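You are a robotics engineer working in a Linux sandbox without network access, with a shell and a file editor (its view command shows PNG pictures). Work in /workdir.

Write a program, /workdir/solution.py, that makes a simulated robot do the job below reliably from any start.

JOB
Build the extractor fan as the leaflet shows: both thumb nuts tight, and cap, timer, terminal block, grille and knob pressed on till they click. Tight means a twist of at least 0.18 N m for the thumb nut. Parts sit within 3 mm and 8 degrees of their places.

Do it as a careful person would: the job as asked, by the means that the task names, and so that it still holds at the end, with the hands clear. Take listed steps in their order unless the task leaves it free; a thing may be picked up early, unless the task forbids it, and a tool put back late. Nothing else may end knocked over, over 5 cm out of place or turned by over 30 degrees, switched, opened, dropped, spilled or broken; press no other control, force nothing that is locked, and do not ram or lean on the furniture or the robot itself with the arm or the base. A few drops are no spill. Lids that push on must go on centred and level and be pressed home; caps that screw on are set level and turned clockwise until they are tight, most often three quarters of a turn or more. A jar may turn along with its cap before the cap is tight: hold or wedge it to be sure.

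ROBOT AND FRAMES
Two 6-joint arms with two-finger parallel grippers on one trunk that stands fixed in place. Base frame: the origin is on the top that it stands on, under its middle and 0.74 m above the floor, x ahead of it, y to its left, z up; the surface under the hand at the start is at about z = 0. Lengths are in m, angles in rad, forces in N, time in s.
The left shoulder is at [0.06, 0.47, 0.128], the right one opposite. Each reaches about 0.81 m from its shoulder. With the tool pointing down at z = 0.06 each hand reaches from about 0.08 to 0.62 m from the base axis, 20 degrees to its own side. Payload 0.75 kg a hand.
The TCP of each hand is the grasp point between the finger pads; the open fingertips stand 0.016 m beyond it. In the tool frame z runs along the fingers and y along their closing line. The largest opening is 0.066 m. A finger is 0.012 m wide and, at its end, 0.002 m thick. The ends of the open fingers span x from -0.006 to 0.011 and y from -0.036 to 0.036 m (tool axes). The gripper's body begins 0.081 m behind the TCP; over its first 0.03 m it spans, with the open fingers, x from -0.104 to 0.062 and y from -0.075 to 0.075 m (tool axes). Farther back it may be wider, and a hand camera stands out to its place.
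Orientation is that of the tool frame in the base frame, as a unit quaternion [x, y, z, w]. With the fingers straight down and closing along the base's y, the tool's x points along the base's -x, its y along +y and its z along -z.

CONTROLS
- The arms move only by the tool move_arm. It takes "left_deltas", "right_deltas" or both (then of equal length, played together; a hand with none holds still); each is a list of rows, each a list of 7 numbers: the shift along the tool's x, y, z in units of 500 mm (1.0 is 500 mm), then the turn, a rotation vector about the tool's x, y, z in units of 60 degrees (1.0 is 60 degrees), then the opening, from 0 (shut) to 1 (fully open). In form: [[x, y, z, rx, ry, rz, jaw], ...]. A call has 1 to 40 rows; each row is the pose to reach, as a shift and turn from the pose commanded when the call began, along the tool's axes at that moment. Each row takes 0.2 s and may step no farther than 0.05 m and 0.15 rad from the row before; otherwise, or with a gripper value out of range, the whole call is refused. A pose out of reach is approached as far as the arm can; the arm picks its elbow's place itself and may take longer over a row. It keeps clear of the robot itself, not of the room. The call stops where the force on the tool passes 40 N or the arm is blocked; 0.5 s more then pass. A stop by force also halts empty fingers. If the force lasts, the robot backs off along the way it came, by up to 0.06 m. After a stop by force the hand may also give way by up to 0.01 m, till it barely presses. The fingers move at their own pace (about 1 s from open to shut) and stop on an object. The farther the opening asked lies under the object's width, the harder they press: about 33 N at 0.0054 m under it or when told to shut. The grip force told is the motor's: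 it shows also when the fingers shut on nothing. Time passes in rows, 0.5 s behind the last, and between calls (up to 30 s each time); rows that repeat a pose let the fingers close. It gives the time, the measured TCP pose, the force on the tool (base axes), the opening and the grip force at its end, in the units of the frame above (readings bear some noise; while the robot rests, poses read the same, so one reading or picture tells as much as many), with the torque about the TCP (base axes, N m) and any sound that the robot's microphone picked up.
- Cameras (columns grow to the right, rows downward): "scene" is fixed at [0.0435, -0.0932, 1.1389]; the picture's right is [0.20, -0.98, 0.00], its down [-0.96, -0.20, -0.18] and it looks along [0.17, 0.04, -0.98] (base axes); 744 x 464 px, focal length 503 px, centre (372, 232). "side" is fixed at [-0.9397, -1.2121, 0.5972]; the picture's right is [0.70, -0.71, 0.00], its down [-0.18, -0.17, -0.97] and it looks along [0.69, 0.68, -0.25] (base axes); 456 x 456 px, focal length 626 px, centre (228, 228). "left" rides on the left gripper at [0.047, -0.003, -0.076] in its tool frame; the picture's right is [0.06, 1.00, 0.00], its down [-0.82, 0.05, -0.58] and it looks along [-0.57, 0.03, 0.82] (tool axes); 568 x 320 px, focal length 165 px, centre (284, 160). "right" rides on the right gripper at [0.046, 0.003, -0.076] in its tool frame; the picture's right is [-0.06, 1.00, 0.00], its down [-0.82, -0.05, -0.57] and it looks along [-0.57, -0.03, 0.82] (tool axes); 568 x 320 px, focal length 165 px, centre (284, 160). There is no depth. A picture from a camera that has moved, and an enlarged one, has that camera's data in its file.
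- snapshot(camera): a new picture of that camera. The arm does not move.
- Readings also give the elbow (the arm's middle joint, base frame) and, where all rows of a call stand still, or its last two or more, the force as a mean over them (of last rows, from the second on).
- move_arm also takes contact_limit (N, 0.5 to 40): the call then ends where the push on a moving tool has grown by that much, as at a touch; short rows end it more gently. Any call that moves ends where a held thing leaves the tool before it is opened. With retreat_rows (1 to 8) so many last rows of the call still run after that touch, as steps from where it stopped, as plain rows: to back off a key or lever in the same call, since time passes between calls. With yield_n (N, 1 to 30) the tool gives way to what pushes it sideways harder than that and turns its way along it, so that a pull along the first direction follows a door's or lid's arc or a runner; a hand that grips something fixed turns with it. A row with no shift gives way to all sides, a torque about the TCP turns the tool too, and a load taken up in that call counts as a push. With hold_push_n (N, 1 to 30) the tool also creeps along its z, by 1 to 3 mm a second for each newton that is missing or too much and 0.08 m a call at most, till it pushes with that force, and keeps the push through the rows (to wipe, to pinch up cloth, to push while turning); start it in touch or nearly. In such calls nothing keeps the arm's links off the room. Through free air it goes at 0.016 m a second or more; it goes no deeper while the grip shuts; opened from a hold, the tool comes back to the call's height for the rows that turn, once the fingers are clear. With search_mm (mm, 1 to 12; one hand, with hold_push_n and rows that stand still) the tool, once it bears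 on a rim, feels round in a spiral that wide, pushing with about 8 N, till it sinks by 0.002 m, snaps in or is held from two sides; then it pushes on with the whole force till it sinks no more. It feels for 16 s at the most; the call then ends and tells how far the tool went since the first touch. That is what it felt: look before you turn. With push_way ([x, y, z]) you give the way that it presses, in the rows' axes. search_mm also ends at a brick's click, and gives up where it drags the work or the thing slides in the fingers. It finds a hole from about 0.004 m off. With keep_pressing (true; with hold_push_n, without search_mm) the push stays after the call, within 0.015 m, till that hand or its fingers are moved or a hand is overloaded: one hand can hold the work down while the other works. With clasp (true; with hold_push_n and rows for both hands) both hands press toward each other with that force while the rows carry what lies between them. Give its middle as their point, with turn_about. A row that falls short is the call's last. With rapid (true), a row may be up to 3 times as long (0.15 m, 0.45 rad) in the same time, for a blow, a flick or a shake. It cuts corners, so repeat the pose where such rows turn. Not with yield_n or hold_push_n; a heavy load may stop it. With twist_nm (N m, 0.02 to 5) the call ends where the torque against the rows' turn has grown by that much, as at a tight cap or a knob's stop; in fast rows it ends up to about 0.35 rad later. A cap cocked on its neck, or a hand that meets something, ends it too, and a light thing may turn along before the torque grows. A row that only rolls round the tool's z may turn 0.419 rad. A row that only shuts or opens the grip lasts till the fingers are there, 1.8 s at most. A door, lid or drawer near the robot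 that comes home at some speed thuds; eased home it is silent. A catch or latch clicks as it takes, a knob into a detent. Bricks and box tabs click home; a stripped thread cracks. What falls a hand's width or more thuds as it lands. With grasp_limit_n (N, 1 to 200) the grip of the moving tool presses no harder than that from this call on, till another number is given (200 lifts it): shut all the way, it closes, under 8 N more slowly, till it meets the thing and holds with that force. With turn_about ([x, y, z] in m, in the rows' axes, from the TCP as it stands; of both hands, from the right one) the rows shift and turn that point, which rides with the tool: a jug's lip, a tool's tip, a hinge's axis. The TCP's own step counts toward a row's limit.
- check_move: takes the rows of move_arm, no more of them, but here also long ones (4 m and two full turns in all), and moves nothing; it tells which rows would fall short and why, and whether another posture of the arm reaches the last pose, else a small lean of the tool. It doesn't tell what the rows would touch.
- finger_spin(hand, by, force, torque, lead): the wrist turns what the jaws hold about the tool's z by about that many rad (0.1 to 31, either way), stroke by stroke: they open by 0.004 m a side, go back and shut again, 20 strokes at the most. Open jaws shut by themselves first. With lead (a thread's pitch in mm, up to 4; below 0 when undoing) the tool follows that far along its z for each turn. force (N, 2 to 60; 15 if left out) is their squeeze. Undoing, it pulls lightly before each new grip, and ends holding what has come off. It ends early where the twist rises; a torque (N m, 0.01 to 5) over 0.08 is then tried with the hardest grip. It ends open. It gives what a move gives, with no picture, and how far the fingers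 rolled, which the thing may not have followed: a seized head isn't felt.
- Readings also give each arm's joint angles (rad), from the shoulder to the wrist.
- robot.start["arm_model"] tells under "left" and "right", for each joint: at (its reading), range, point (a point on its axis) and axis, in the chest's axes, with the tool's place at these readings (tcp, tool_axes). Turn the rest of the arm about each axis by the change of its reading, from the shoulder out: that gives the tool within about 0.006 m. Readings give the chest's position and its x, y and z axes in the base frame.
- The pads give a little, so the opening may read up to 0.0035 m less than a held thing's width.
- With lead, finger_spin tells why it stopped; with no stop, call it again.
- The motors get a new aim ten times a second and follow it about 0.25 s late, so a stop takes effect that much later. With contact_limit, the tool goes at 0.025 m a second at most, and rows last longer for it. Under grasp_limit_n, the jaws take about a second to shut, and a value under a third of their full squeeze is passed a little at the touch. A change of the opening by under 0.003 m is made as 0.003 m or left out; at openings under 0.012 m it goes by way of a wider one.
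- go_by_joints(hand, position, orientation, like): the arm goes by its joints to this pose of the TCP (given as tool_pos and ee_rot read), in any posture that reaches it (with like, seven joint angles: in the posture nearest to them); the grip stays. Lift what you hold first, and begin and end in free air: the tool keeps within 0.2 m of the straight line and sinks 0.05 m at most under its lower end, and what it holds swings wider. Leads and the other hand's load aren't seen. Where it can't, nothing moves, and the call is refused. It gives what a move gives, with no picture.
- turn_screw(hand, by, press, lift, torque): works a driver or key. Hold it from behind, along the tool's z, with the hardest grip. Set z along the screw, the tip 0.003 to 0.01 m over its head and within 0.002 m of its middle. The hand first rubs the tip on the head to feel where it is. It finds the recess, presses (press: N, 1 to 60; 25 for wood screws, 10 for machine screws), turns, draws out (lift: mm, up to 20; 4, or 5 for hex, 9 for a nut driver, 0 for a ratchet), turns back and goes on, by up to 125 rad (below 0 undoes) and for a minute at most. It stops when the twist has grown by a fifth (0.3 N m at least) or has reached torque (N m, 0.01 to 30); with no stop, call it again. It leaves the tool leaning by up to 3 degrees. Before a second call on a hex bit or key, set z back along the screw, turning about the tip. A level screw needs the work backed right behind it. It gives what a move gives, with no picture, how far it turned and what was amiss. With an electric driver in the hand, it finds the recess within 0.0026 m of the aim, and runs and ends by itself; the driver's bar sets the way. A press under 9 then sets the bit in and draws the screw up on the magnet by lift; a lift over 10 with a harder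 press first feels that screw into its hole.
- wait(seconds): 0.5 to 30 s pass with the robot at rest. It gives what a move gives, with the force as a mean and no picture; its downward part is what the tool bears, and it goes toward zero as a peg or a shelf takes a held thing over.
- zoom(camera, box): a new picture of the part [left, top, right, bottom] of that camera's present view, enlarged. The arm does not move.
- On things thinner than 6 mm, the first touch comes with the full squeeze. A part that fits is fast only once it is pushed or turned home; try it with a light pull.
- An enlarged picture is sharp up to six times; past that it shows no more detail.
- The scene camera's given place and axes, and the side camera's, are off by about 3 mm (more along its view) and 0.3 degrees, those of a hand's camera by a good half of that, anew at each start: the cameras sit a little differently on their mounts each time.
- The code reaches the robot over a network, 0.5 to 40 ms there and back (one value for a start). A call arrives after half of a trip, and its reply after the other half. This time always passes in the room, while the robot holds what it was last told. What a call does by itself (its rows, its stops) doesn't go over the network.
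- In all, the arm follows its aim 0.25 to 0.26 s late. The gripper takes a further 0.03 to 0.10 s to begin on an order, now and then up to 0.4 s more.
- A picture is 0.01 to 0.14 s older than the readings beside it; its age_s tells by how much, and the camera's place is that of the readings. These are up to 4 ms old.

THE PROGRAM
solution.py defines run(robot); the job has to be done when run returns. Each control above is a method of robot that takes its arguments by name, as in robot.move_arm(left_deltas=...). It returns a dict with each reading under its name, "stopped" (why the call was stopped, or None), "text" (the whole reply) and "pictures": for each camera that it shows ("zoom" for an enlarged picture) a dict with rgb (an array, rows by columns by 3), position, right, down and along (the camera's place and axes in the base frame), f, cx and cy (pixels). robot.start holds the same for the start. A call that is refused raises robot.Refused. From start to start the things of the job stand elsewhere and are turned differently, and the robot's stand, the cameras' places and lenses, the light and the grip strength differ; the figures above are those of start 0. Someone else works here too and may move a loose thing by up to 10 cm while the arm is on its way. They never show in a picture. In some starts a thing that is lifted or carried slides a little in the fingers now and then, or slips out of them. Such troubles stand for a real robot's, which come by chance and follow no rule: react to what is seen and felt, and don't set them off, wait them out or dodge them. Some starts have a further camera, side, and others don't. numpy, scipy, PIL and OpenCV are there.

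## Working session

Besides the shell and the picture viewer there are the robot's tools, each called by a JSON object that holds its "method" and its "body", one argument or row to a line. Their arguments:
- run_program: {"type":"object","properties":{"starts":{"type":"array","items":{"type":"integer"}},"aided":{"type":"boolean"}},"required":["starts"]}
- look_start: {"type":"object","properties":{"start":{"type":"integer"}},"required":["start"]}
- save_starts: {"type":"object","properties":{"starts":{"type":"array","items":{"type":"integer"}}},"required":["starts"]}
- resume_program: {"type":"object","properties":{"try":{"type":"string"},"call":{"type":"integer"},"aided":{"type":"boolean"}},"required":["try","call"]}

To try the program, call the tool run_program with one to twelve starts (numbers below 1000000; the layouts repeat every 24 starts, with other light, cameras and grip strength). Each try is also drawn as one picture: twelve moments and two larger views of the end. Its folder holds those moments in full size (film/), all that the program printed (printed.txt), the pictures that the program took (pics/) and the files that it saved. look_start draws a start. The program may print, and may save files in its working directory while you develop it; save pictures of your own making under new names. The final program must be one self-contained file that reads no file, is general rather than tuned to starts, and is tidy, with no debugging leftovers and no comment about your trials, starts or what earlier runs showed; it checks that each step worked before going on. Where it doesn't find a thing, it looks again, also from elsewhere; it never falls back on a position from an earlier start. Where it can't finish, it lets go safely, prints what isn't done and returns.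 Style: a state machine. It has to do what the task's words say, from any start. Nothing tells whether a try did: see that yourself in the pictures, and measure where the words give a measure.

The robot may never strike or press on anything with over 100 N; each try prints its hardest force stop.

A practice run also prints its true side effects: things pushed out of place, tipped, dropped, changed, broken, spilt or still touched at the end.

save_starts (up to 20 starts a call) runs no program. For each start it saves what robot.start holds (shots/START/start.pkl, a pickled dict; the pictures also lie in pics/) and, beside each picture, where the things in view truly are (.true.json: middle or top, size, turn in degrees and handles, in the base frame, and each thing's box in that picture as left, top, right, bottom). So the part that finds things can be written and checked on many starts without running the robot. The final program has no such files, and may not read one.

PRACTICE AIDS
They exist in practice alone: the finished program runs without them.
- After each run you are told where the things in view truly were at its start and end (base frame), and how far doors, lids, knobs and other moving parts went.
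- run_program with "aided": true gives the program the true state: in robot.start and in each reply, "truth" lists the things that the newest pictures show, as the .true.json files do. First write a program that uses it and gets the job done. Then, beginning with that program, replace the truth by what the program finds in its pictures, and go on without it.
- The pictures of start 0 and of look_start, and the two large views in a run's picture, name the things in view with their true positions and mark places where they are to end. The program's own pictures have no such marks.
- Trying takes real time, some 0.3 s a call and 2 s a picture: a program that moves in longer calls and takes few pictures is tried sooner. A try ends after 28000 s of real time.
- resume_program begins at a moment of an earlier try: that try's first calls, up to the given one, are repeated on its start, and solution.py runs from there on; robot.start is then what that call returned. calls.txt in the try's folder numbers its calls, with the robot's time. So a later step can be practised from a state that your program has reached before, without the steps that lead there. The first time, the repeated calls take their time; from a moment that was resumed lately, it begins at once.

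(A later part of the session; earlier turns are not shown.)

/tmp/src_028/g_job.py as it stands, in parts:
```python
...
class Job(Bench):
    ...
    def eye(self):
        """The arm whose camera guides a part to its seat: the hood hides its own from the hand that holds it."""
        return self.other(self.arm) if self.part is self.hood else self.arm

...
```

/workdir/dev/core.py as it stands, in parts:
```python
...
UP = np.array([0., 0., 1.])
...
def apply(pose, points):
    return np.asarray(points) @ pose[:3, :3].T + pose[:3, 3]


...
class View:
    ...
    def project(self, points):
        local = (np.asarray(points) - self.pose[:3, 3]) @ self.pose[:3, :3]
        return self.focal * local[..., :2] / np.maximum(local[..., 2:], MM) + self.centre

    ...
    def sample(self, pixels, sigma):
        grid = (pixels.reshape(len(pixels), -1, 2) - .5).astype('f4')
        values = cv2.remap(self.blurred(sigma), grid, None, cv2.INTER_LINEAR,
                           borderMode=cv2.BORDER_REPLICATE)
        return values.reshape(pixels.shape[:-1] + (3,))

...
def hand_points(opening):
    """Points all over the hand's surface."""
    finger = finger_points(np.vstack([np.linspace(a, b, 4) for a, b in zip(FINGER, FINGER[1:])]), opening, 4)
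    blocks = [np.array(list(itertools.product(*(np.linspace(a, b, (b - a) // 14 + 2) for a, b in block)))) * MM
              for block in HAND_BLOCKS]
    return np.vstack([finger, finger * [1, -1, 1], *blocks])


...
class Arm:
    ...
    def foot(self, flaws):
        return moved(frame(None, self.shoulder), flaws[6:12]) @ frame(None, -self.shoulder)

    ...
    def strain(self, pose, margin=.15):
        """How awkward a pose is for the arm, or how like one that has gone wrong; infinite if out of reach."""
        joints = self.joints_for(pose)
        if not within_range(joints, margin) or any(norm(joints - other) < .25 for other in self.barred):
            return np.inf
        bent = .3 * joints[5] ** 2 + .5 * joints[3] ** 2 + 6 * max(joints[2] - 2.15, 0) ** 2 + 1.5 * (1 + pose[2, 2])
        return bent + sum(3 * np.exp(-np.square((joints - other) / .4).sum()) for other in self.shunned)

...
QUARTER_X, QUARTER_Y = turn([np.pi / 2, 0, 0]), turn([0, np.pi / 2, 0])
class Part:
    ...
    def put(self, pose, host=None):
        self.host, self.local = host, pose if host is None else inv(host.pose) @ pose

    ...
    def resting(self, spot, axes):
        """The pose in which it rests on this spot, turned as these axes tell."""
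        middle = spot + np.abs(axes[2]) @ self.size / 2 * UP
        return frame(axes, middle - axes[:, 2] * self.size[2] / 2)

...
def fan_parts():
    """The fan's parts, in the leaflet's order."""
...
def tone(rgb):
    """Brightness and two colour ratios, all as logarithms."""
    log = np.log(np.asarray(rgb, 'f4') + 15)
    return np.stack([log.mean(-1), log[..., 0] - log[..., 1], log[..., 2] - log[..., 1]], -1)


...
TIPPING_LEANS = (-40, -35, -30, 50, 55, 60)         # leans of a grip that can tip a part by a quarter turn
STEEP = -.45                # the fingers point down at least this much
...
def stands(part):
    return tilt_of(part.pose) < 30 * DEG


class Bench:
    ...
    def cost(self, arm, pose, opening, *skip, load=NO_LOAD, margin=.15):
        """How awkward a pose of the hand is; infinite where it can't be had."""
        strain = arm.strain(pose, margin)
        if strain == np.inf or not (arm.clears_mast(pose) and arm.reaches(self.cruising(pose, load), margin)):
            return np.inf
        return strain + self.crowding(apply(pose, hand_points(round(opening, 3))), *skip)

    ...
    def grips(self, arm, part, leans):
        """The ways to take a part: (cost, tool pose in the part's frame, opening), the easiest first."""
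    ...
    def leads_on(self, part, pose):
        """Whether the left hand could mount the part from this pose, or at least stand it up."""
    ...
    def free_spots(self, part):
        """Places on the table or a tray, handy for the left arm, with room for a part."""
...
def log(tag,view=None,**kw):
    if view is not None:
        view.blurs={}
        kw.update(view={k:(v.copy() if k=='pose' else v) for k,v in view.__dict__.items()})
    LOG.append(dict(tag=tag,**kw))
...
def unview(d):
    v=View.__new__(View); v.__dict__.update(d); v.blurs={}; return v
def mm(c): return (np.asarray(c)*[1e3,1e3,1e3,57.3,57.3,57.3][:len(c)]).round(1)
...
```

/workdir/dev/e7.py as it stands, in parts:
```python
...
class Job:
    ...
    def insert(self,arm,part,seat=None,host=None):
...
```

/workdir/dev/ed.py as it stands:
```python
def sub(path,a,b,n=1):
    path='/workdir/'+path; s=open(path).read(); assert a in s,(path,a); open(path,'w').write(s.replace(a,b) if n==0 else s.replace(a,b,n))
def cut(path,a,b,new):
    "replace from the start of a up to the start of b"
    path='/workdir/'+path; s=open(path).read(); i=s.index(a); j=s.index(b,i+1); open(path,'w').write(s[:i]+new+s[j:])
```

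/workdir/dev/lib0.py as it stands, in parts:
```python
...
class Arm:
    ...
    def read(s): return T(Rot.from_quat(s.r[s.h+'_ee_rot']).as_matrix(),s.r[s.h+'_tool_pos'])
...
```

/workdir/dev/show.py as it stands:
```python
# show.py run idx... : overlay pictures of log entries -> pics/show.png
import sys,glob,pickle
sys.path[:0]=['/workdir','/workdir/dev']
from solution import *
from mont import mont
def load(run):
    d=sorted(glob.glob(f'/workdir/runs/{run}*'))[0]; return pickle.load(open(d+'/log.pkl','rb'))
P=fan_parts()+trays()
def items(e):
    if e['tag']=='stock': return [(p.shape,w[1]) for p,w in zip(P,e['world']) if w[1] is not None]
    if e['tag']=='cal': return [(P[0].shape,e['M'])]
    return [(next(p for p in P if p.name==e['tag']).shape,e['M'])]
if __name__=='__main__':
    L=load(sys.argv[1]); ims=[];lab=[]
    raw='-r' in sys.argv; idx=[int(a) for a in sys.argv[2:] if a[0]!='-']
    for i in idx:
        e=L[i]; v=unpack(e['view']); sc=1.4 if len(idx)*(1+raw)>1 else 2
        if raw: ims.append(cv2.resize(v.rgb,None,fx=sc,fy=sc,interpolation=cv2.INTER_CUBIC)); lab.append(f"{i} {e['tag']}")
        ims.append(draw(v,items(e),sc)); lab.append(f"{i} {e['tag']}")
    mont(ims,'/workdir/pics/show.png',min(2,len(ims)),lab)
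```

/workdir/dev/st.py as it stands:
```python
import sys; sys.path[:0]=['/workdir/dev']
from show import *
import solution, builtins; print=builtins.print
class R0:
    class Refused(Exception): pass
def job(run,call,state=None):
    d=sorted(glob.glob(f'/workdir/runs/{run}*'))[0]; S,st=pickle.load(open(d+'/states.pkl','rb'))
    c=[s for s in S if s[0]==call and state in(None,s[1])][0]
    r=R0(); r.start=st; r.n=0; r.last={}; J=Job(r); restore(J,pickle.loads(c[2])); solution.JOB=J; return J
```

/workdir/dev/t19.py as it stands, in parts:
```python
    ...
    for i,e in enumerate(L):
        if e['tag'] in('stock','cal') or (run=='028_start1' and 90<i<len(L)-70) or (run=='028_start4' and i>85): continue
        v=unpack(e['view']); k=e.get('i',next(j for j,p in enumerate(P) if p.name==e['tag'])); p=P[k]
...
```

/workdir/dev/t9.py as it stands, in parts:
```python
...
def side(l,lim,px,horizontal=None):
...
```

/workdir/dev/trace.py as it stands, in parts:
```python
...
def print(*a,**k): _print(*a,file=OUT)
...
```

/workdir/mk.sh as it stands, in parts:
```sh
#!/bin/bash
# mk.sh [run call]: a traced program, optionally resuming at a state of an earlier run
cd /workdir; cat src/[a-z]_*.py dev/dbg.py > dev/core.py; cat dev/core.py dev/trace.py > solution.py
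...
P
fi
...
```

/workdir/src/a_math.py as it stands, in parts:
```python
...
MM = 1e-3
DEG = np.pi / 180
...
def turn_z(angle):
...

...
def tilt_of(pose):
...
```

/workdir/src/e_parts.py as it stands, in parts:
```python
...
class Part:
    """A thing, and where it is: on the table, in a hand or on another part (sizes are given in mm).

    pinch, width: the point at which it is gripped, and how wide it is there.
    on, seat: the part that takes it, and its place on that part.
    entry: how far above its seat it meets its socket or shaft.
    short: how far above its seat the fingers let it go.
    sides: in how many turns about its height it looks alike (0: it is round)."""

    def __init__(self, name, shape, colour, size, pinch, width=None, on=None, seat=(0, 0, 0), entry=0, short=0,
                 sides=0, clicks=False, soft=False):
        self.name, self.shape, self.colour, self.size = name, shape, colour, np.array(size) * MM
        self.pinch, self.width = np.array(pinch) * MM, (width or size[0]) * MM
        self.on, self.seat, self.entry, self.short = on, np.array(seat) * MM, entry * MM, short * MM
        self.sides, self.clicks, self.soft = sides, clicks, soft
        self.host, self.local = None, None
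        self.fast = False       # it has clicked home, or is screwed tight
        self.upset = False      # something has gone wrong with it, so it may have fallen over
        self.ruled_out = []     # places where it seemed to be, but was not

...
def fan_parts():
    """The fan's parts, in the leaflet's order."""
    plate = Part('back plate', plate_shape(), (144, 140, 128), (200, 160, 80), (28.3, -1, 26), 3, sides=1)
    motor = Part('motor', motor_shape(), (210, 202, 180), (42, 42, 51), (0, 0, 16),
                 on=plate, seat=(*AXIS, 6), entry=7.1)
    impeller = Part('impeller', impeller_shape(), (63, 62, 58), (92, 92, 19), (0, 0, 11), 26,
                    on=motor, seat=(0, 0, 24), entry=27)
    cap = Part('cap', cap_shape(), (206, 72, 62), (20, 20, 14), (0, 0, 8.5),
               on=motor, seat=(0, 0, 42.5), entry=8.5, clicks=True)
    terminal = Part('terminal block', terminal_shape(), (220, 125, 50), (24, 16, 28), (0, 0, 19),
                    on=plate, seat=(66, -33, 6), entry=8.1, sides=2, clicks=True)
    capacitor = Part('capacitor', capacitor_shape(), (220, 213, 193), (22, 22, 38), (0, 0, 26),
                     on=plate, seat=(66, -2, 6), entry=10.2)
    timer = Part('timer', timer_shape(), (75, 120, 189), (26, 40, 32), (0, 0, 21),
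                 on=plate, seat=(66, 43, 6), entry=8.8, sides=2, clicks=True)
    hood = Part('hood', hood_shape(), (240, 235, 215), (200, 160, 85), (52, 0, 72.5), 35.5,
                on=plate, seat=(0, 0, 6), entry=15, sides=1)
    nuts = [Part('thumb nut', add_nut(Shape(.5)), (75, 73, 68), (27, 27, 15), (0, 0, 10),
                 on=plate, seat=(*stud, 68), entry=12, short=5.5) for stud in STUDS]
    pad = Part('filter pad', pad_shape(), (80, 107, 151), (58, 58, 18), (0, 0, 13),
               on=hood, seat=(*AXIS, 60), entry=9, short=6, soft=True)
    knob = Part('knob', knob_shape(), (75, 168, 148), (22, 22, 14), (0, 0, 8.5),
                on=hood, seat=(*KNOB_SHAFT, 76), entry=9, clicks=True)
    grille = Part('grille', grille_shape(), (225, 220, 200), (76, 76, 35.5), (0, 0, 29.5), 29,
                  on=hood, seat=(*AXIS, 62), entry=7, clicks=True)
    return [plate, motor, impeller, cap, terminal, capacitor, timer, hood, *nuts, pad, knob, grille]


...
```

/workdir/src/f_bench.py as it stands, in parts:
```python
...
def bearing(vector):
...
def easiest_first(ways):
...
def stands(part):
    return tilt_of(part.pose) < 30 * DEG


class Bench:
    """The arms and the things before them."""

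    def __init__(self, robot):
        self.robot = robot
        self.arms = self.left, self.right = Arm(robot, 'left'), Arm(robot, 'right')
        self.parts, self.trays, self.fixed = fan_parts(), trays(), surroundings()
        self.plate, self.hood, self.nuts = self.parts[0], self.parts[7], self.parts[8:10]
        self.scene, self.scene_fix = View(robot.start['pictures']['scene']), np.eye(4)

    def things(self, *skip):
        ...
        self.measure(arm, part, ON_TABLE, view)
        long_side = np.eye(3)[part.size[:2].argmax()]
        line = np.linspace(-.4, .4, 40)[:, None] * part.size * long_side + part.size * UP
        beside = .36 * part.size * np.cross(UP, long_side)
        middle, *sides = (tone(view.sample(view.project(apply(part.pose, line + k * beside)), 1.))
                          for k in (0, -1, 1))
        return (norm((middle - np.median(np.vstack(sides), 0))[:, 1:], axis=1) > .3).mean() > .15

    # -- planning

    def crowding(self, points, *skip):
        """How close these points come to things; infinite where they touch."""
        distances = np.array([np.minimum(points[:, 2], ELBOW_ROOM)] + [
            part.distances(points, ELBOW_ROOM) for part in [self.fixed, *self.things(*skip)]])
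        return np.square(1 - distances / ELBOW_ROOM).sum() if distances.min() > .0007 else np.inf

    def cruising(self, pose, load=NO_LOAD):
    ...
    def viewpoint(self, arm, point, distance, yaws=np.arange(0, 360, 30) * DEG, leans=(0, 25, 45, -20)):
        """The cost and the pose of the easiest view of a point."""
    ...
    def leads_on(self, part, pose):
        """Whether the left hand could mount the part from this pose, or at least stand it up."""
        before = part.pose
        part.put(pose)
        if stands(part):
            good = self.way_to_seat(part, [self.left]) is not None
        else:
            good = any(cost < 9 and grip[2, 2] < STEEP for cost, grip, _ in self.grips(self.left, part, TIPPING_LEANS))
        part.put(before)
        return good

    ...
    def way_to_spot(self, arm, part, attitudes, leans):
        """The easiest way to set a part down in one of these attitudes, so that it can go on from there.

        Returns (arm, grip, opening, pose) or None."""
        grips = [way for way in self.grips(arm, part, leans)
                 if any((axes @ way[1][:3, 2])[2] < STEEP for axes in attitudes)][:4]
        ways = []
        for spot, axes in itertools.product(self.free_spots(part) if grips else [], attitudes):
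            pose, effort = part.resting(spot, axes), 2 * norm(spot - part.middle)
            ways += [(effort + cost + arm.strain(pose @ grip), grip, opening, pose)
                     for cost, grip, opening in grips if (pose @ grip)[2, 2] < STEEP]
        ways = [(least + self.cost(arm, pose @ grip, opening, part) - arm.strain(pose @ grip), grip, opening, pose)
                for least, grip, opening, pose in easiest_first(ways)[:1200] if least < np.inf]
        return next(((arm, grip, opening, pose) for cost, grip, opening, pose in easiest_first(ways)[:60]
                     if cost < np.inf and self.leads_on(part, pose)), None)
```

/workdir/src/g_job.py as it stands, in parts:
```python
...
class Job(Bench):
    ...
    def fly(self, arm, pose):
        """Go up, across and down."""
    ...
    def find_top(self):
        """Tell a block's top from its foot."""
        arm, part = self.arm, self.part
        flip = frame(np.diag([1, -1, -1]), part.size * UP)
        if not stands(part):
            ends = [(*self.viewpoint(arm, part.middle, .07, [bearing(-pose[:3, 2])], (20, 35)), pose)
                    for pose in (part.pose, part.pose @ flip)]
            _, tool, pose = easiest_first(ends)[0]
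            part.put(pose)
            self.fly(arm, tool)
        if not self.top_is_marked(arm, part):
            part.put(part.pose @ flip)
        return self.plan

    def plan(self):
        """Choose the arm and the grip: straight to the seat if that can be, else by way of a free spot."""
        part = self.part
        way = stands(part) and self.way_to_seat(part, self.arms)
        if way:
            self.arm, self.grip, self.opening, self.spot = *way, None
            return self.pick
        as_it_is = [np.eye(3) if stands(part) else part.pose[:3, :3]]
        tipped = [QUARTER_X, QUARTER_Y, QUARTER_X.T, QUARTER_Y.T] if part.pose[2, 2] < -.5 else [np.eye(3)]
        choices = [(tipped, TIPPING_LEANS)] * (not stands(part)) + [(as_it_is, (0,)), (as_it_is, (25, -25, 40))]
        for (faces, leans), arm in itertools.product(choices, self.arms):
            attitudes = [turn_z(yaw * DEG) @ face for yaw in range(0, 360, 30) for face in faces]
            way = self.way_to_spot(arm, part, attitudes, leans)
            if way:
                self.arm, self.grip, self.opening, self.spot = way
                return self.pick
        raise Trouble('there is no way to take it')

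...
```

View /workdir/pics/show.png

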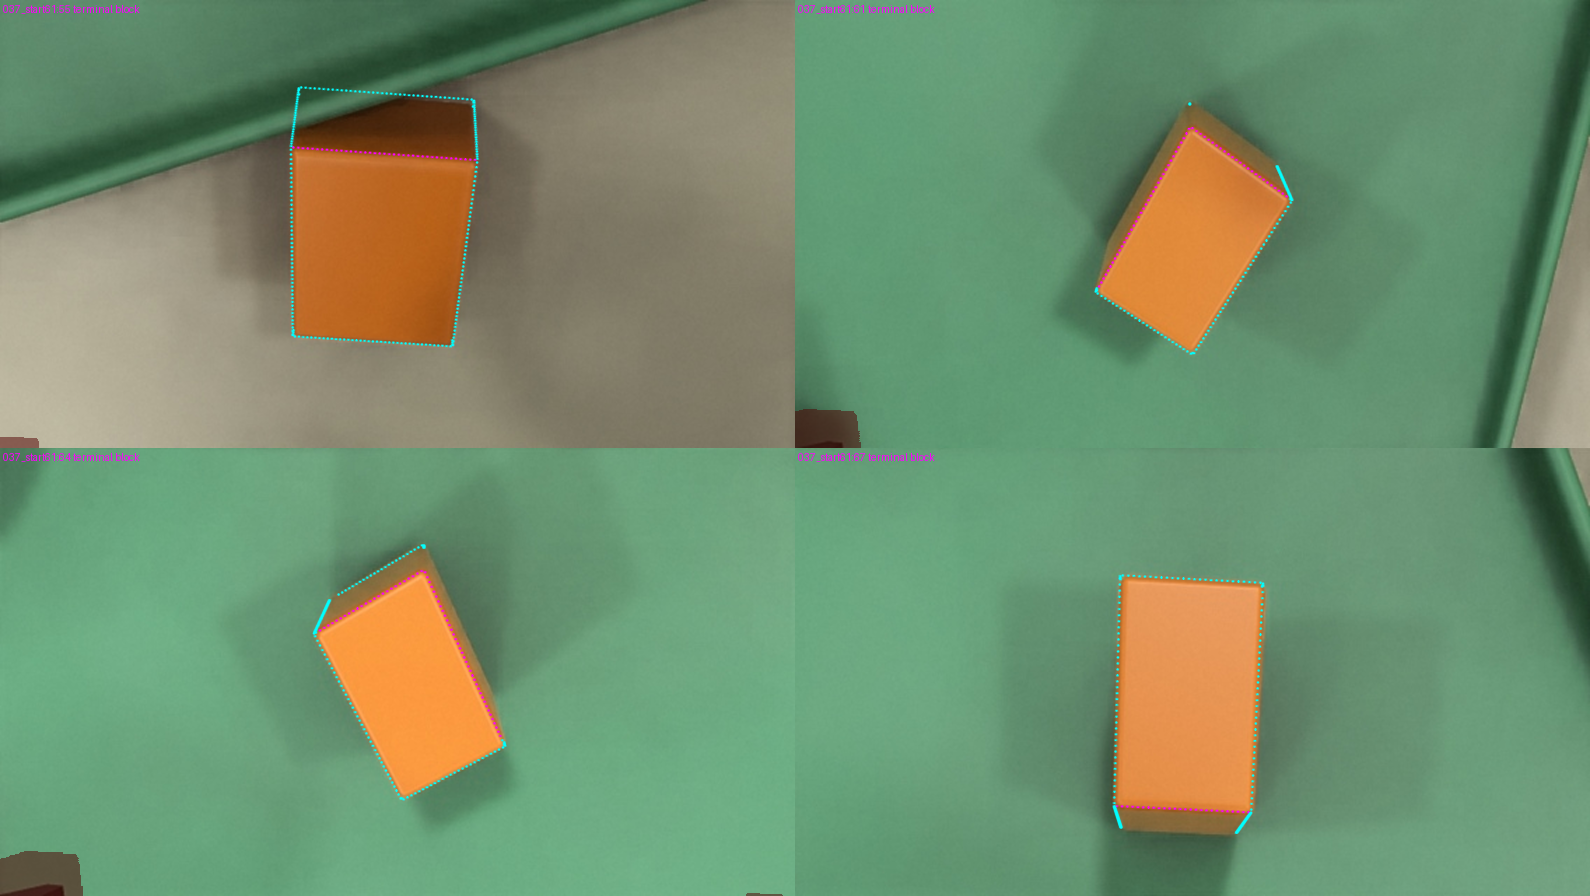

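```bash
cd /workdir; cat > /tmp/d.py <<'P'
import sys,time; sys.path[:0]=['/workdir/dev']
from st import *
J=job('037_start61',183,'plan'); p=J.part; arm=J.left
tipped = [QUARTER_X, QUARTER_Y, QUARTER_X.T, QUARTER_Y.T]
att=[turn_z(yaw * DEG) @ face for yaw in range(0, 360, 30) for face in tipped]
G=J.grips(arm,p,TIPPING_LEANS)
for c,g,o in G: print(round(c,1),g[:3,2].round(2),g[:3,0].round(2),mm(g[:3,3]),o)
S=J.free_spots(p); print(len(S))
spot=S[len(S)//2]; print(spot)
for c,g,o in G:
    r=[]
    for a in att:
        pose=p.resting(spot,a)
        if (pose@g)[2,2]<STEEP: r.append((round(float(J.cost(arm,pose@g,o,p)),1),J.leads_on(p,pose)))
    print(round(c,1),r)
P
python /tmp/d.py
```

```text
3.0 [-0.   -0.5   0.87] [ 0.   -0.87 -0.5 ] [0.  8.  9.1] 0.036000000000000004
3.1 [-0.   -0.57  0.82] [ 0.   -0.82 -0.57] [0.  8.6 9.8] 0.036000000000000004
3.1 [-0.   -0.64  0.77] [ 0.   -0.77 -0.64] [ 0.   9.1 10.6] 0.036000000000000004
3.6 [-0.    0.5   0.87] [ 0.    0.87 -0.5 ] [ 0.  -8.   9.1] 0.036000000000000004
5.1 [-0.5  -0.    0.87] [-0.87  0.   -0.5 ] [8.  0.  9.1] 0.028
5.5 [-0.57 -0.    0.82] [-0.82  0.   -0.57] [8.6 0.  9.8] 0.028
5.7 [-0.   -0.77  0.64] [-0.    0.64  0.77] [0.  5.4 6.9] 0.036000000000000004
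5.8 [-0.   -0.82  0.57] [-0.    0.57  0.82] [0.  6.2 7.4] 0.036000000000000004
6.7 [-0.64 -0.    0.77] [-0.77  0.   -0.64] [ 9.1  0.  10.6] 0.028
7.2 [-0.    0.77  0.64] [-0.   -0.64  0.77] [ 0.  -5.4  6.9] 0.036000000000000004
10.4 [-0.   -0.87  0.5 ] [-0.    0.5   0.87] [0.  6.9 8. ] 0.036000000000000004
66
[0.34 0.52 0.  ]
3.0 [(inf, True), (inf, True), (inf, True), (inf, True), (inf, True), (inf, True), (inf, True), (inf, True), (inf, True), (inf, False), (inf, True), (inf, True)]
3.1 [(inf, True), (inf, True), (inf, True), (inf, True), (inf, True), (inf, True), (inf, True), (inf, True), (inf, True), (inf, False), (inf, True), (inf, True)]
3.1 [(inf, True), (inf, True), (inf, True), (inf, True), (inf, True), (inf, True), (inf, True), (inf, True), (inf, True), (inf, False), (inf, True), (inf, True)]
3.6 [(inf, True), (inf, True), (inf, True), (inf, False), (inf, True), (inf, True), (inf, True), (inf, True), (inf, True), (inf, True), (inf, True), (inf, True)]
5.1 [(inf, False), (inf, True), (inf, True), (inf, True), (inf, True), (inf, True), (inf, True), (inf, True), (inf, True), (inf, True), (inf, True), (inf, True)]
5.5 [(inf, False), (inf, True), (4.9, True), (4.8, True), (5.4, True), (7.8, True), (inf, True), (inf, True), (inf, True), (inf, True), (8.7, True), (inf, True)]
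5.7 [(inf, True), (inf, True), (inf, True), (inf, True), (inf, True), (inf, True), (inf, True), (inf, True), (inf, True), (inf, False), (inf, True), (inf, True)]
5.8 [(inf, True), (inf, True), (inf, True), (inf, True), (inf, True), (inf, True), (inf, True), (inf, True), (inf, True), (inf, False), (inf, True), (inf, True)]
6.7 [(inf, False), (inf, True), (4.4, True), (4.3, True), (4.8, True), (6.9, True), (inf, True), (inf, True), (inf, True), (inf, True), (4.5, True), (inf, True)]
7.2 [(inf, True), (inf, True), (inf, True), (inf, False), (inf, True), (inf, True), (inf, True), (inf, True), (inf, True), (inf, True), (inf, True), (inf, True)]
10.4 [(inf, True), (inf, True), (inf, True), (inf, True), (inf, True), (inf, True), (inf, True), (inf, True), (inf, True), (inf, False), (inf, True), (inf, True)]
```

```bash
cd /workdir; cat > dev/t45.py <<'P'
# all logged find_top views -> pickle
import sys; sys.path[:0]=['/workdir/dev']
import pickle,glob,re
from core import *
OUT=[]
for d in sorted(glob.glob('runs/02[6-9]*')+glob.glob('runs/03*')):
    try: T=open(d+'/trace.txt').read().split('\n')
    except: continue
    idx=[int(T[k+1].split()[1]) for k,l in enumerate(T[:-1]) if 'find_top' in l and T[k+1].split()[:1]==['see']]
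    if not idx: continue
    L=pickle.load(open(d+'/log.pkl','rb'))
    for i in idx: OUT.append((d[5:],i,L[i]))
pickle.dump(OUT,open('/tmp/tops.pkl','wb')); print(len(OUT))
P
python dev/t45.py; cat > dev/t46.py <<'P'
import sys; sys.path[:0]=['/workdir/dev']
from core import *
import cv2
def unpack(d):
    v=unview(dict(d)); v.rgb=cv2.imdecode(d['rgb'],1); v.clear=cv2.imdecode(d['clear'],0); return v
P=fan_parts(); tiles=[]
for d,i,e in pickle.load(open('/tmp/tops.pkl','rb')):
    p=P[e['i']]; v=unpack(e['view']); p.put(e['M'])
    if stands(p) and len(tiles)%5: continue
    L=np.eye(3)[p.size[:2].argmax()]; W=np.cross(UP,L)
    a,b=np.meshgrid(np.linspace(-.5,.5,100),np.linspace(-.5,.5,64))
    pts=a[...,None]*p.size*L+b[...,None]*p.size*W+p.size*UP
    t=v.sample(v.project(apply(p.pose,pts)),.7).astype('u1').copy()
    t=cv2.copyMakeBorder(t,10,2,2,2,0); cv2.putText(t,d.replace('_start','/')+':%d'%i+'SL'[not stands(p)],(0,9),0,.3,(255,255,255)); tiles.append(t)
while len(tiles)%15: tiles.append(0*tiles[0])
cv2.imwrite('pics/show.png',np.vstack([np.hstack(tiles[k:k+15]) for k in range(0,len(tiles),15)])[...,::-1])
P
python dev/t46.py
```

```text
Traceback (most recent call last):
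  File "/workdir/dev/t45.py", line 12, in <module>
    for i in idx: OUT.append((d[5:],i,L[i]))
                                      ~^^^
IndexError: list index out of range
Traceback (most recent call last):
  File "/workdir/dev/t46.py", line 7, in <module>
    for d,i,e in pickle.load(open('/tmp/tops.pkl','rb')):
                             ~~~~^^^^^^^^^^^^^^^^^^^^^^
FileNotFoundError: [Errno 2] No such file or directory: '/tmp/tops.pkl'
```

View /workdir/pics/show.png

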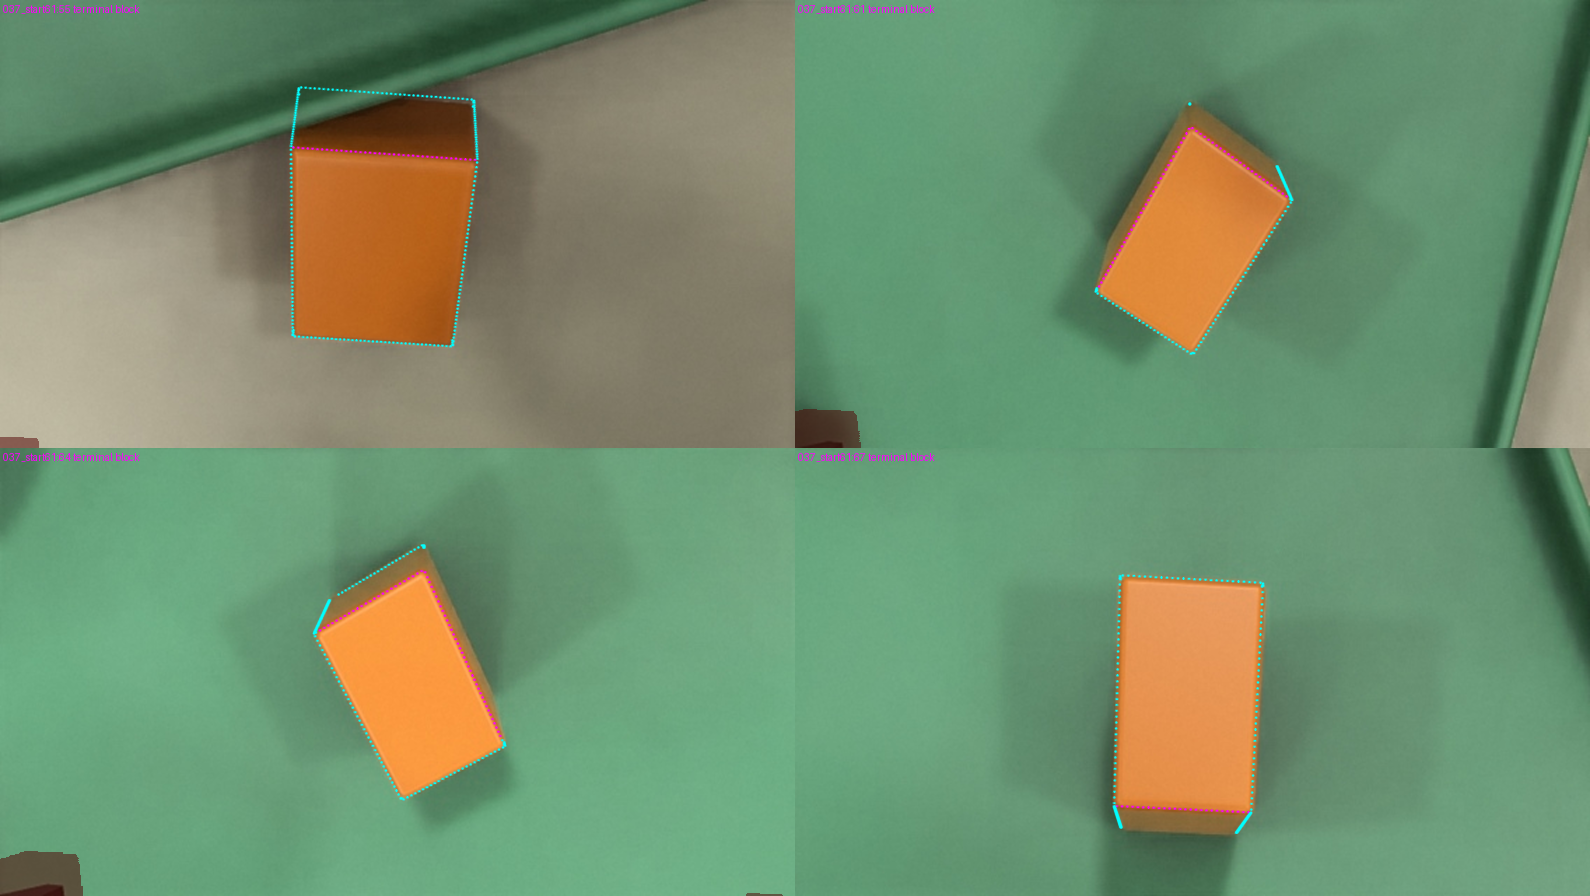

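```bash
cd /workdir; sed -i 's/for i in idx: OUT.append((d\[5:\],i,L\[i\]))/for i in idx:\n        if i<len(L) and L[i].get("tag") in("timer","terminal block"): OUT.append((d[5:],i,L[i]))/' dev/t45.py; python dev/t45.py; python dev/t46.py; cat dev/t42.py
```

```text
398
# planner dry run with each part moved by up to 10 cm
import sys; sys.path[:0]=['/workdir/dev']
from t23 import *
seed=int(sys.argv[1]); T0=time.time(); F=[]; n=0
for s in map(int,sys.argv[2:]):
    J=stock(s); site=J.building_site(); J.plate.put(site); J.todo.pop(0); rng=np.random.default_rng(s+100*seed)
    while J.todo:
        p=J.part
        for rep in range(2 if p.known else 0):
            home=p.pose.copy()
            for _ in range(200):
                d=turn_z(rng.uniform(0,7))[:,0]*rng.uniform(.04,.1); spot=(p.middle+d)*[1,1,0]
                axes=home[:3,:3]; cand=p.resting(spot,axes)
                rim=(p.corners(0,cand)*[1,1,0]) if p.sides else spot+RING[::4]*p.size[0]/2
                fl=J.floor_under(np.vstack([rim,spot]),p)[:,2]
                if np.ptp(fl)>MM or fl[0]>.005 or spot[0]>.52: continue
                cand=raised(cand,fl[0]); pts=apply(cand,p.shape.points[::5]); pts=pts[pts[:,2]>fl[0]+.0055]
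                if min(q.distances(pts,.01).min() for q in [J.fixed,*J.things(p)])>.005: break
            else: continue
            p.put(cand); n+=1; out=''; t0=time.time(); at=cand.copy()
            for k in range(5):
                if min(J.viewpoint(a,p.middle,.06+p.size[0]/2)[0] for a in J.arms)==np.inf: out+='NOVIEW'; break
                try: J.plan()
                except Trouble: out+='FAIL'; break
                lean=np.arccos(np.clip(-(p.pose@J.grip)[2,2],-1,1))/DEG
                out+=J.arm.side[0]+('%d'%round(lean) if lean>2 else '')
                if J.spot is None: break
                p.put(J.spot); out+='>'
            else: out+='LOOP'
            if any(w in out for w in('FAIL','NOVIEW','LOOP')) or time.time()-t0>25:
                print(s,p.name,mm(apply(at,p.size*UP/2)).round(),'stands' if at[2,2]>.9 else 'lies',out,'%ds'%(time.time()-t0),flush=True); F.append((s,J.parts.index(p),at,[q.local if q.host is None else q.pose for q in J.parts+J.trays]))
            p.put(home)
        p.put(p.on.pose@upright(p.seat),p.on); J.todo.pop(0)
    pickle.dump(F,open(f'/tmp/mc{seed}.pkl','wb'))
    if time.time()-T0>480: break
print('tried',n,'last',s)
```

View /workdir/pics/show.png

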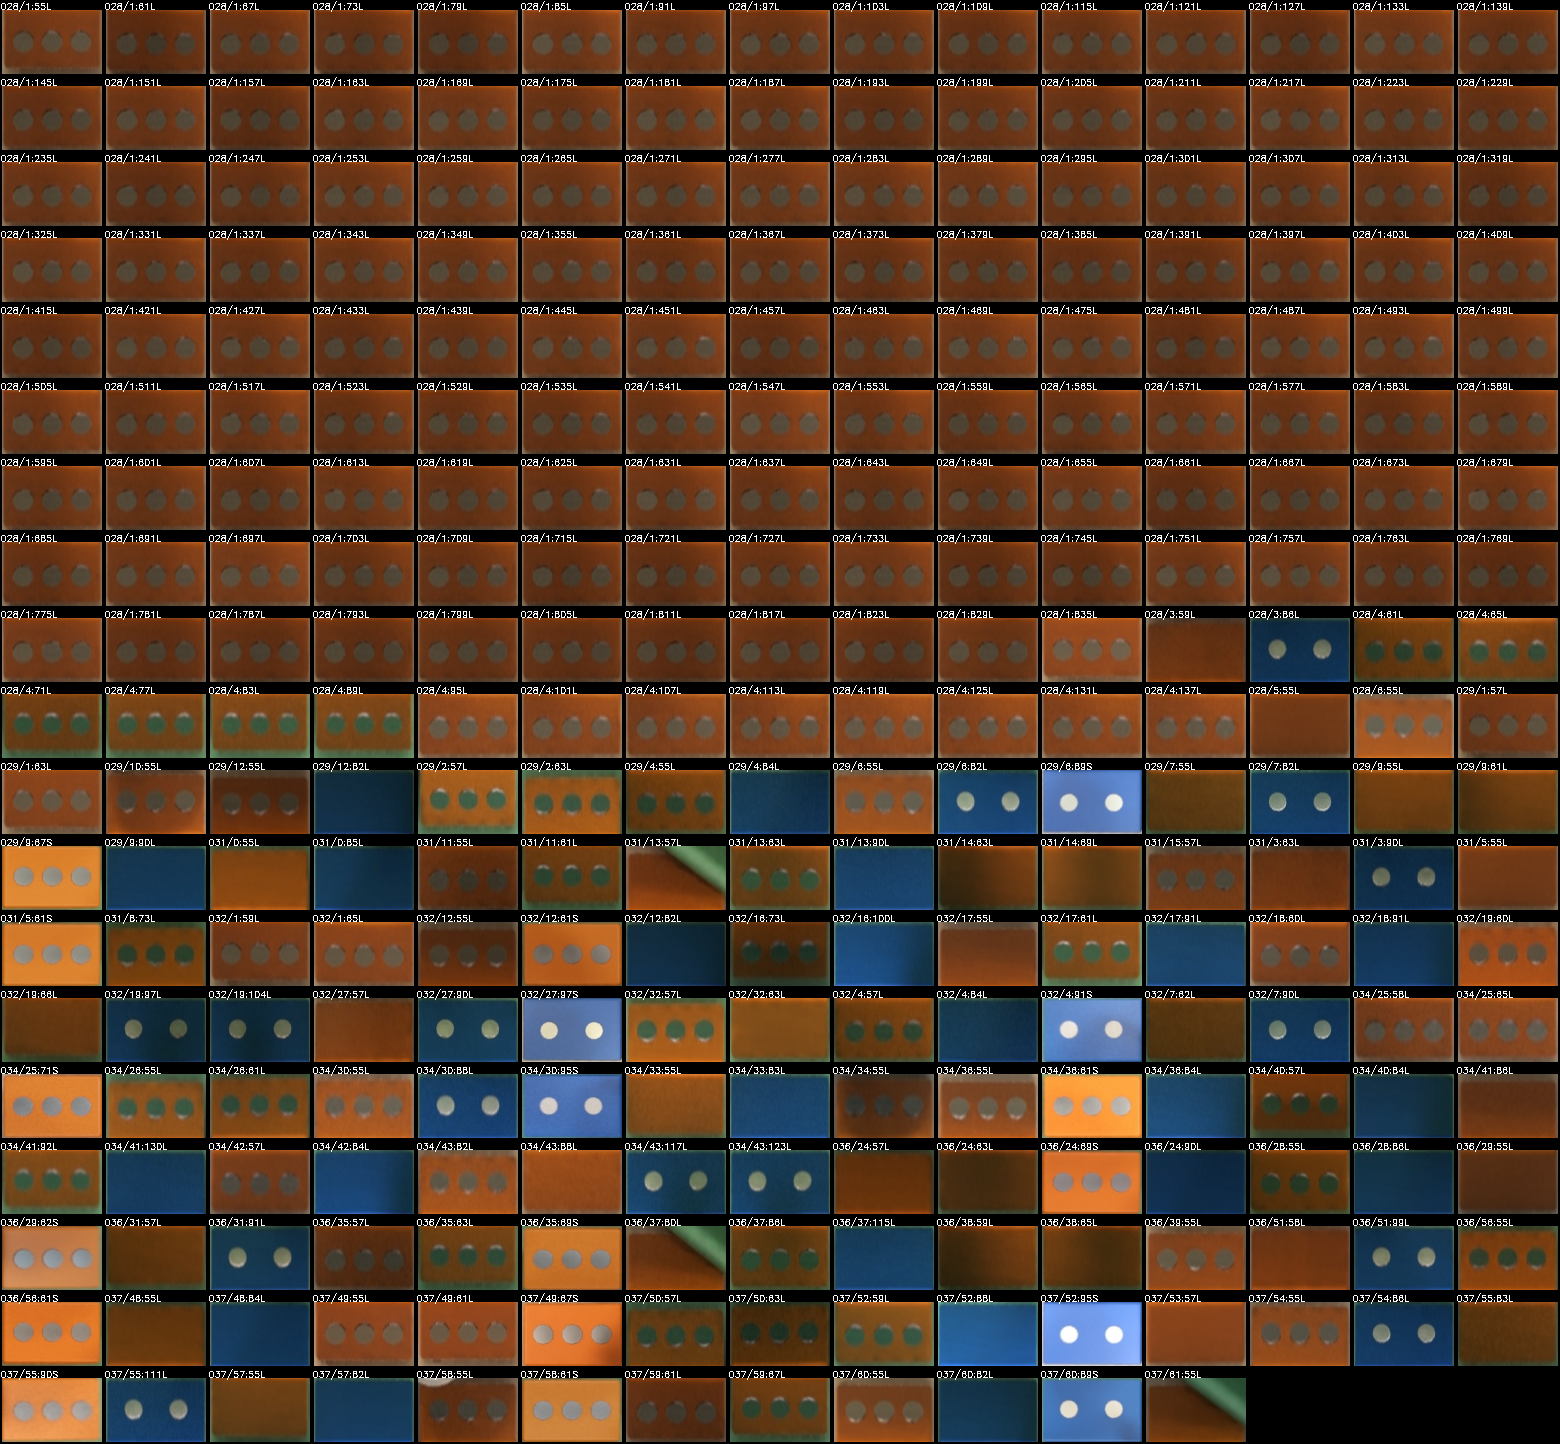

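```bash
cd /workdir; cat > dev/t47.py <<'P'
import sys; sys.path[:0]=['/workdir/dev']
from core import *
import cv2
def unpack(d):
    v=unview(dict(d)); v.rgb=cv2.imdecode(d['rgb'],1); v.clear=cv2.imdecode(d['clear'],0); return v
P=fan_parts(); R=[]
for d,i,e in pickle.load(open('/tmp/tops.pkl','rb')):
    if d.startswith('028_start1'): continue
    part=P[e['i']]; view=unpack(e['view']); part.put(e['M'])
    long_side = np.eye(3)[part.size[:2].argmax()]
    line = np.linspace(-.4, .4, 40)[:, None] * part.size * long_side + part.size * UP
    beside = .36 * part.size * np.cross(UP, long_side)
    middle, *sides = (tone(view.sample(view.project(apply(part.pose, line + k * beside)), 1.)) for k in (0, -1, 1))
    old=(norm((middle - np.median(np.vstack(sides), 0))[:, 1:], axis=1) > .3).mean() > .15
    row=part.size*long_side; marks=part.size*UP+np.outer((-.285,0,.285) if part.name!='timer' else (-.225,.225),row)
    at,*bes=(tone(view.sample(view.project(apply(part.pose, marks + k * row)), 1.))[:, 1:] for k in (0, -.143, .143))
    R.append((old,np.minimum(*norm(at-bes,axis=2)).round(2),d,i))
for o in (True,False):
    r=sorted([x for x in R if x[0]==o],key=lambda x:x[1].max()*(1 if o else -1)); print(o,len(r))
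    for x in r[:8]: print('  ',x[1:])
P
python dev/t47.py
```

```text
True 200
   (array([0.02, 0.03, 0.29], dtype=float32), '031_start13', 57)
   (array([0.01, 0.04, 0.31], dtype=float32), '037_start61', 55)
   (array([0.45, 0.36], dtype=float32), '029_start10', 83)
   (array([0.45, 0.37], dtype=float32), '031_start0', 92)
   (array([0.45, 0.4 ], dtype=float32), '036_start39', 85)
   (array([0.45, 0.33], dtype=float32), '037_start53', 86)
   (array([0.46, 0.37], dtype=float32), '031_start14', 103)
   (array([0.46, 0.43], dtype=float32), '032_start12', 89)
False 65
   (array([0.04, 0.04, 0.33], dtype=float32), '036_start37', 80)
   (array([0.  , 0.08], dtype=float32), '034_start40', 84)
   (array([0.06, 0.07, 0.03], dtype=float32), '031_start14', 63)
   (array([0.03, 0.07, 0.03], dtype=float32), '036_start38', 59)
   (array([0.  , 0.01, 0.07], dtype=float32), '037_start61', 82)
   (array([0.01, 0.05, 0.06], dtype=float32), '036_start24', 63)
   (array([0.02, 0.06, 0.01], dtype=float32), '036_start31', 57)
   (array([0.02, 0.05], dtype=float32), '029_start12', 82)
```

```bash
cd /workdir; sed -i 's/np.minimum(\*norm(at-bes,axis=2)).round(2)/(np.minimum(*norm(at-bes,axis=2))-norm(bes[0]-bes[1],axis=1)).round(2)/' dev/t47.py; python dev/t47.py
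```

```text
True 200
   (array([-0.03, -0.02, -0.6 ], dtype=float32), '031_start13', 57)
   (array([-0.  , -0.02, -0.56], dtype=float32), '037_start61', 55)
   (array([0.38, 0.3 ], dtype=float32), '032_start4', 91)
   (array([0.39, 0.32], dtype=float32), '031_start0', 92)
   (array([0.4, 0.3], dtype=float32), '029_start10', 83)
   (array([0.4 , 0.33], dtype=float32), '029_start4', 91)
   (array([0.4 , 0.23], dtype=float32), '037_start53', 86)
   (array([0.35, 0.41], dtype=float32), '032_start12', 89)
False 65
   (array([-0.03,  0.03, -0.01], dtype=float32), '036_start31', 57)
   (array([ 0.02,  0.03, -0.58], dtype=float32), '036_start37', 80)
   (array([0.02, 0.  ], dtype=float32), '029_start12', 82)
   (array([-0.  ,  0.02], dtype=float32), '031_start0', 85)
   (array([-0.02,  0.02], dtype=float32), '031_start13', 90)
   (array([-0.04,  0.02, -0.02], dtype=float32), '031_start3', 63)
   (array([-0.01,  0.02, -0.  ], dtype=float32), '031_start5', 55)
   (array([ 0.02, -0.09], dtype=float32), '034_start36', 84)
```

```bash
cd /workdir; python - <<'P'
import sys; sys.path.insert(0,'dev')
from ed import *
sub('src/e_parts.py',"""(0: it is round).\"\"\"
""","""(0: it is round).
    marks: where a block's top bears a screw or a dot, along its long side.\"\"\"
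""")
sub('src/e_parts.py',"sides=0, clicks=False, soft=False):","sides=0, marks=(), clicks=False, soft=False):")
sub('src/e_parts.py',"self.sides, self.clicks, self.soft = sides, clicks, soft","self.sides, self.marks, self.clicks, self.soft = sides, np.array(marks) * MM, clicks, soft")
sub('src/e_parts.py',"entry=8.1, sides=2, clicks=True","entry=8.1, sides=2, marks=(-6.8, 0, 6.8), clicks=True")
sub('src/e_parts.py',"entry=8.8, sides=2, clicks=True","entry=8.8, sides=2, marks=(-9, 9), clicks=True")
s=open('src/f_bench.py').read()
a=s.index("        long_side = np.eye(3)[part.size[:2].argmax()]"); b=s.index("    # -- planning")
s=s[:a]+"""        long_side = np.eye(3)[part.size[:2].argmax()]
        marks = apply(part.pose, part.size * UP + np.outer(part.marks, long_side))
        gap = part.pose[:3, :3] @ (part.size * long_side) / 7
        before, at, after = (tone(view.sample(view.project(marks + k * gap), 1.))[:, 1:] for k in (-1, 0, 1))
        contrast = np.minimum(norm(at - before, axis=1), norm(at - after, axis=1)) - norm(after - before, axis=1)
        return contrast.max() > .18

"""+s[b:]
a=s.index("        grips = [way for way in self.grips(arm, part, leans)"); b=s.index("        ways = [(least + self.cost")
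s=s[:a]+"""        def suits(grip, opening, axes):
            tool = part.resting(0 * UP, axes) @ grip
            return tool[2, 2] < STEEP and apply(tool, hand_points(round(opening, 3)))[:, 2].min() > .0007

        grips = [(cost, grip, opening, [axes for axes in attitudes if suits(grip, opening, axes)])
                 for cost, grip, opening in self.grips(arm, part, leans)]
        grips, ways = [way for way in grips if way[3]][:4], []
        for spot, (cost, grip, opening, turns) in itertools.product(self.free_spots(part) if grips else [], grips):
            effort = cost + 2 * norm(spot - part.middle)
            poses = (part.resting(spot, axes) for axes in turns)
            ways += [(effort + arm.strain(pose @ grip), grip, opening, pose) for pose in poses]
"""+s[b:]
open('src/f_bench.py','w').write(s)
s=open('src/g_job.py').read()
a=s.index("            ends = [(*self.viewpoint(arm, part.middle, .07"); b=s.index("            part.put(pose)\n            self.fly(arm, tool)")
s=s[:a]+"""            ends, before_top = [], np.outer(part.size[2] + np.arange(.003, .02, .003), UP)
            for pose in (part.pose, part.pose @ flip):
                cost, tool = self.viewpoint(arm, part.middle, .07, [bearing(-pose[:3, 2])], (20, 35))
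                ends.append((cost + min(self.crowding(apply(pose, before_top), part), 10), tool, pose))
            _, tool, pose = easiest_first(ends)[0]
"""+s[b:]
s=s.replace('''"""Tell a block's top from its foot."""''','''"""Tell a block's top from its foot; if it lies, by the end that is the easier to see."""''')
open('src/g_job.py','w').write(s)
P
./mk.sh; sed -e 's/axes=home\[:3,:3\]; cand/axes=turn_z(rng.uniform(0,7))@[np.diag([1.,-1,-1]),np.diag([1.,-1,-1]),QUARTER_X,QUARTER_Y][rng.integers(4)]; cand/' -e 's/range(2 if p.known else 0)/range(4 if p.known and p.sides==2 else 0)/' -e "s/            p.put(home)/            print('  ',p.name,round(at[2,2]),out,'%ds'%(time.time()-t0),flush=True); p.put(home)/" dev/t42.py > dev/t48.py; (timeout 560 python dev/t48.py 1 0 2 4 6 8 10 12 14 > /tmp/a.txt & timeout 560 python dev/t48.py 2 13 1 3 5 7 9 11 15 > /tmp/b.txt; wait); cat /tmp/a.txt /tmp/b.txt | grep -v '^   ' ; cat /tmp/a.txt /tmp/b.txt | grep '^   ' | sed 's/ [0-9]*s$//' | sort | uniq -c | sort -rn | head -40; cat /tmp/a.txt /tmp/b.txt | grep -o '[0-9]*s$' | sort -n | tail -3
```

```text
2 terminal block [171. 260.  14.] lies FAIL 35s
2 terminal block [174. 389.  14.] lies FAIL 14s
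6 terminal block [ 99. 338.  14.] lies FAIL 15s
10 terminal block [104. 344.  14.] lies FAIL 0s
10 terminal block [256. 394.  18.] lies FAIL 30s
tried 56 last 12
9 terminal block [356. 371.  18.] lies FAIL 31s
tried 48 last 9
     11    timer -1 l40>l50>l
     10    terminal block 0 l30>l
     10    terminal block -1 l35>l40>l20
      8    timer -1 l35>l50>l
      7    timer 0 l50>l
      6    terminal block -1 FAIL
      5    timer -1 l30>l50>l
      5    terminal block -1 l35>l40>l
      4    timer 0 l40>l
      3    timer 0 l30>l
      3    timer -1 l50>l30>l
      3    terminal block 0 l40>l
      3    terminal block -1 l35>l35>l
      2    timer 0 l>l30>l
      2    timer 0 l35>l20
      2    timer 0 l35>l
      2    timer -1 l50>l50>l
      2    terminal block 0 l>l40>l
      2    terminal block 0 l>l35>l
      2    terminal block 0 l>l30>l
      2    terminal block 0 l35>l
      2    terminal block -1 l50>l35>l
      1    timer 0 l>l40>l20
      1    timer 0 l>l40>l
      1    timer -1 l40>l40>l
      1    terminal block 0 l>l50>l
      1    terminal block 0 l50>l
      1    terminal block -1 l50>l50>l
      1    terminal block -1 l40>l40>l20
      1    terminal block -1 l40>l35>l
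31s
35s
35s
```

```bash
cd /workdir; python - <<'P'
import sys; sys.path.insert(0,'dev')
from ed import *
sub('src/f_bench.py',"""        def suits(grip, opening, axes):
            tool = part.resting(0 * UP, axes) @ grip
            return tool[2, 2] < STEEP and apply(tool, hand_points(round(opening, 3)))[:, 2].min() > .0007

        grips = [(cost, grip, opening, [axes for axes in attitudes if suits(grip, opening, axes)])
""","""        grips = [(cost, grip, opening, [axes for axes in attitudes if can_set_down(part, grip, opening, axes)])
""")
sub('src/f_bench.py',"""    return tilt_of(part.pose) < 30 * DEG
""","""    return tilt_of(part.pose) < 30 * DEG


def tipped_faces(part):
    \"\"\"The attitudes into which to tip a fallen part: onto its foot or, if it is on its head, onto a side.\"\"\"
    return [QUARTER_X, QUARTER_Y, QUARTER_X.T, QUARTER_Y.T] if part.pose[2, 2] < -.5 else [np.eye(3)]


def can_set_down(part, grip, opening, axes):
    \"\"\"Whether a hand with this grip can rest the part in this attitude without touching the ground itself.\"\"\"
    tool = part.resting(0 * UP, axes) @ grip
    return tool[2, 2] < STEEP and apply(tool, hand_points(round(opening, 3)))[:, 2].min() > .0007
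""")
sub('src/f_bench.py',"""            good = any(cost < 9 and grip[2, 2] < STEEP for cost, grip, _ in self.grips(self.left, part, TIPPING_LEANS))
""","""            good = any(cost < 9 and can_set_down(part, grip, opening, face) for face in tipped_faces(part)
                       for cost, grip, opening in self.grips(self.left, part, TIPPING_LEANS))
""")
sub('src/f_bench.py',"for face in tipped_faces(part)\n                       for cost, grip, opening in self.grips(self.left, part, TIPPING_LEANS))","\n                       for cost, grip, opening in self.grips(self.left, part, TIPPING_LEANS)\n                       for face in tipped_faces(part))")
sub('src/f_bench.py',"opening, face) \n","opening, face)\n")
sub('src/f_bench.py',"or at least stand it up.","or at least tip it.")
sub('src/g_job.py',"""        tipped = [QUARTER_X, QUARTER_Y, QUARTER_X.T, QUARTER_Y.T] if part.pose[2, 2] < -.5 else [np.eye(3)]
        choices = [(tipped, TIPPING_LEANS)] * (not stands(part)) + [(as_it_is, (0,)), (as_it_is, (25, -25, 40))]
        for (faces, leans), arm in itertools.product(choices, self.arms):
""","""        tipping = [] if stands(part) else [(tipped_faces(part), TIPPING_LEANS)]
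        choices = tipping + [(as_it_is, (0,)), (as_it_is, (25, -25, 40))]
        for (faces, leans), arm in itertools.product(choices, self.arms):
""")
P
./mk.sh; (timeout 570 python dev/t48.py 1 2 6 10 0 4 8 12 14 > /tmp/a.txt & timeout 570 python dev/t48.py 2 9 13 1 3 5 7 11 15 > /tmp/b.txt; wait); cat /tmp/a.txt /tmp/b.txt | grep -v '^   ' ; cat /tmp/a.txt /tmp/b.txt | grep '^   ' | sed 's/ [0-9]*s$//' | sort | uniq -c | sort -rn | grep -v ' 0 '| head -40; cat /tmp/a.txt /tmp/b.txt | grep -o '[0-9]*s$' | sort -n | tail -3
```

```text
10 terminal block [104. 344.  14.] lies FAIL 0s
tried 64 last 14
tried 64 last 15
     13    terminal block -1 l35>l40>l20
     12    timer -1 l40>l50>l
      9    timer -1 l35>l50>l
      6    timer -1 l30>l50>l
      5    timer -1 l50>l30>l
      5    terminal block -1 l35>l40>l
      3    timer -1 l50>l50>l
      3    terminal block -1 l50>l35>l
      3    terminal block -1 l35>l35>l
      2    terminal block -1 l>l40>l30>l
      2    terminal block -1 l40>l40>l20
      1    timer -1 l40>l40>l
      1    terminal block -1 l>l50>l30>l
      1    terminal block -1 l>l35>l35>l
      1    terminal block -1 l50>l50>l
      1    terminal block -1 l40>l35>l
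      1    terminal block -1 l25>l50>l35>l
      1    terminal block -1 l25>l40>l30>l
      1    terminal block -1 FAIL
14s
14s
17s
```

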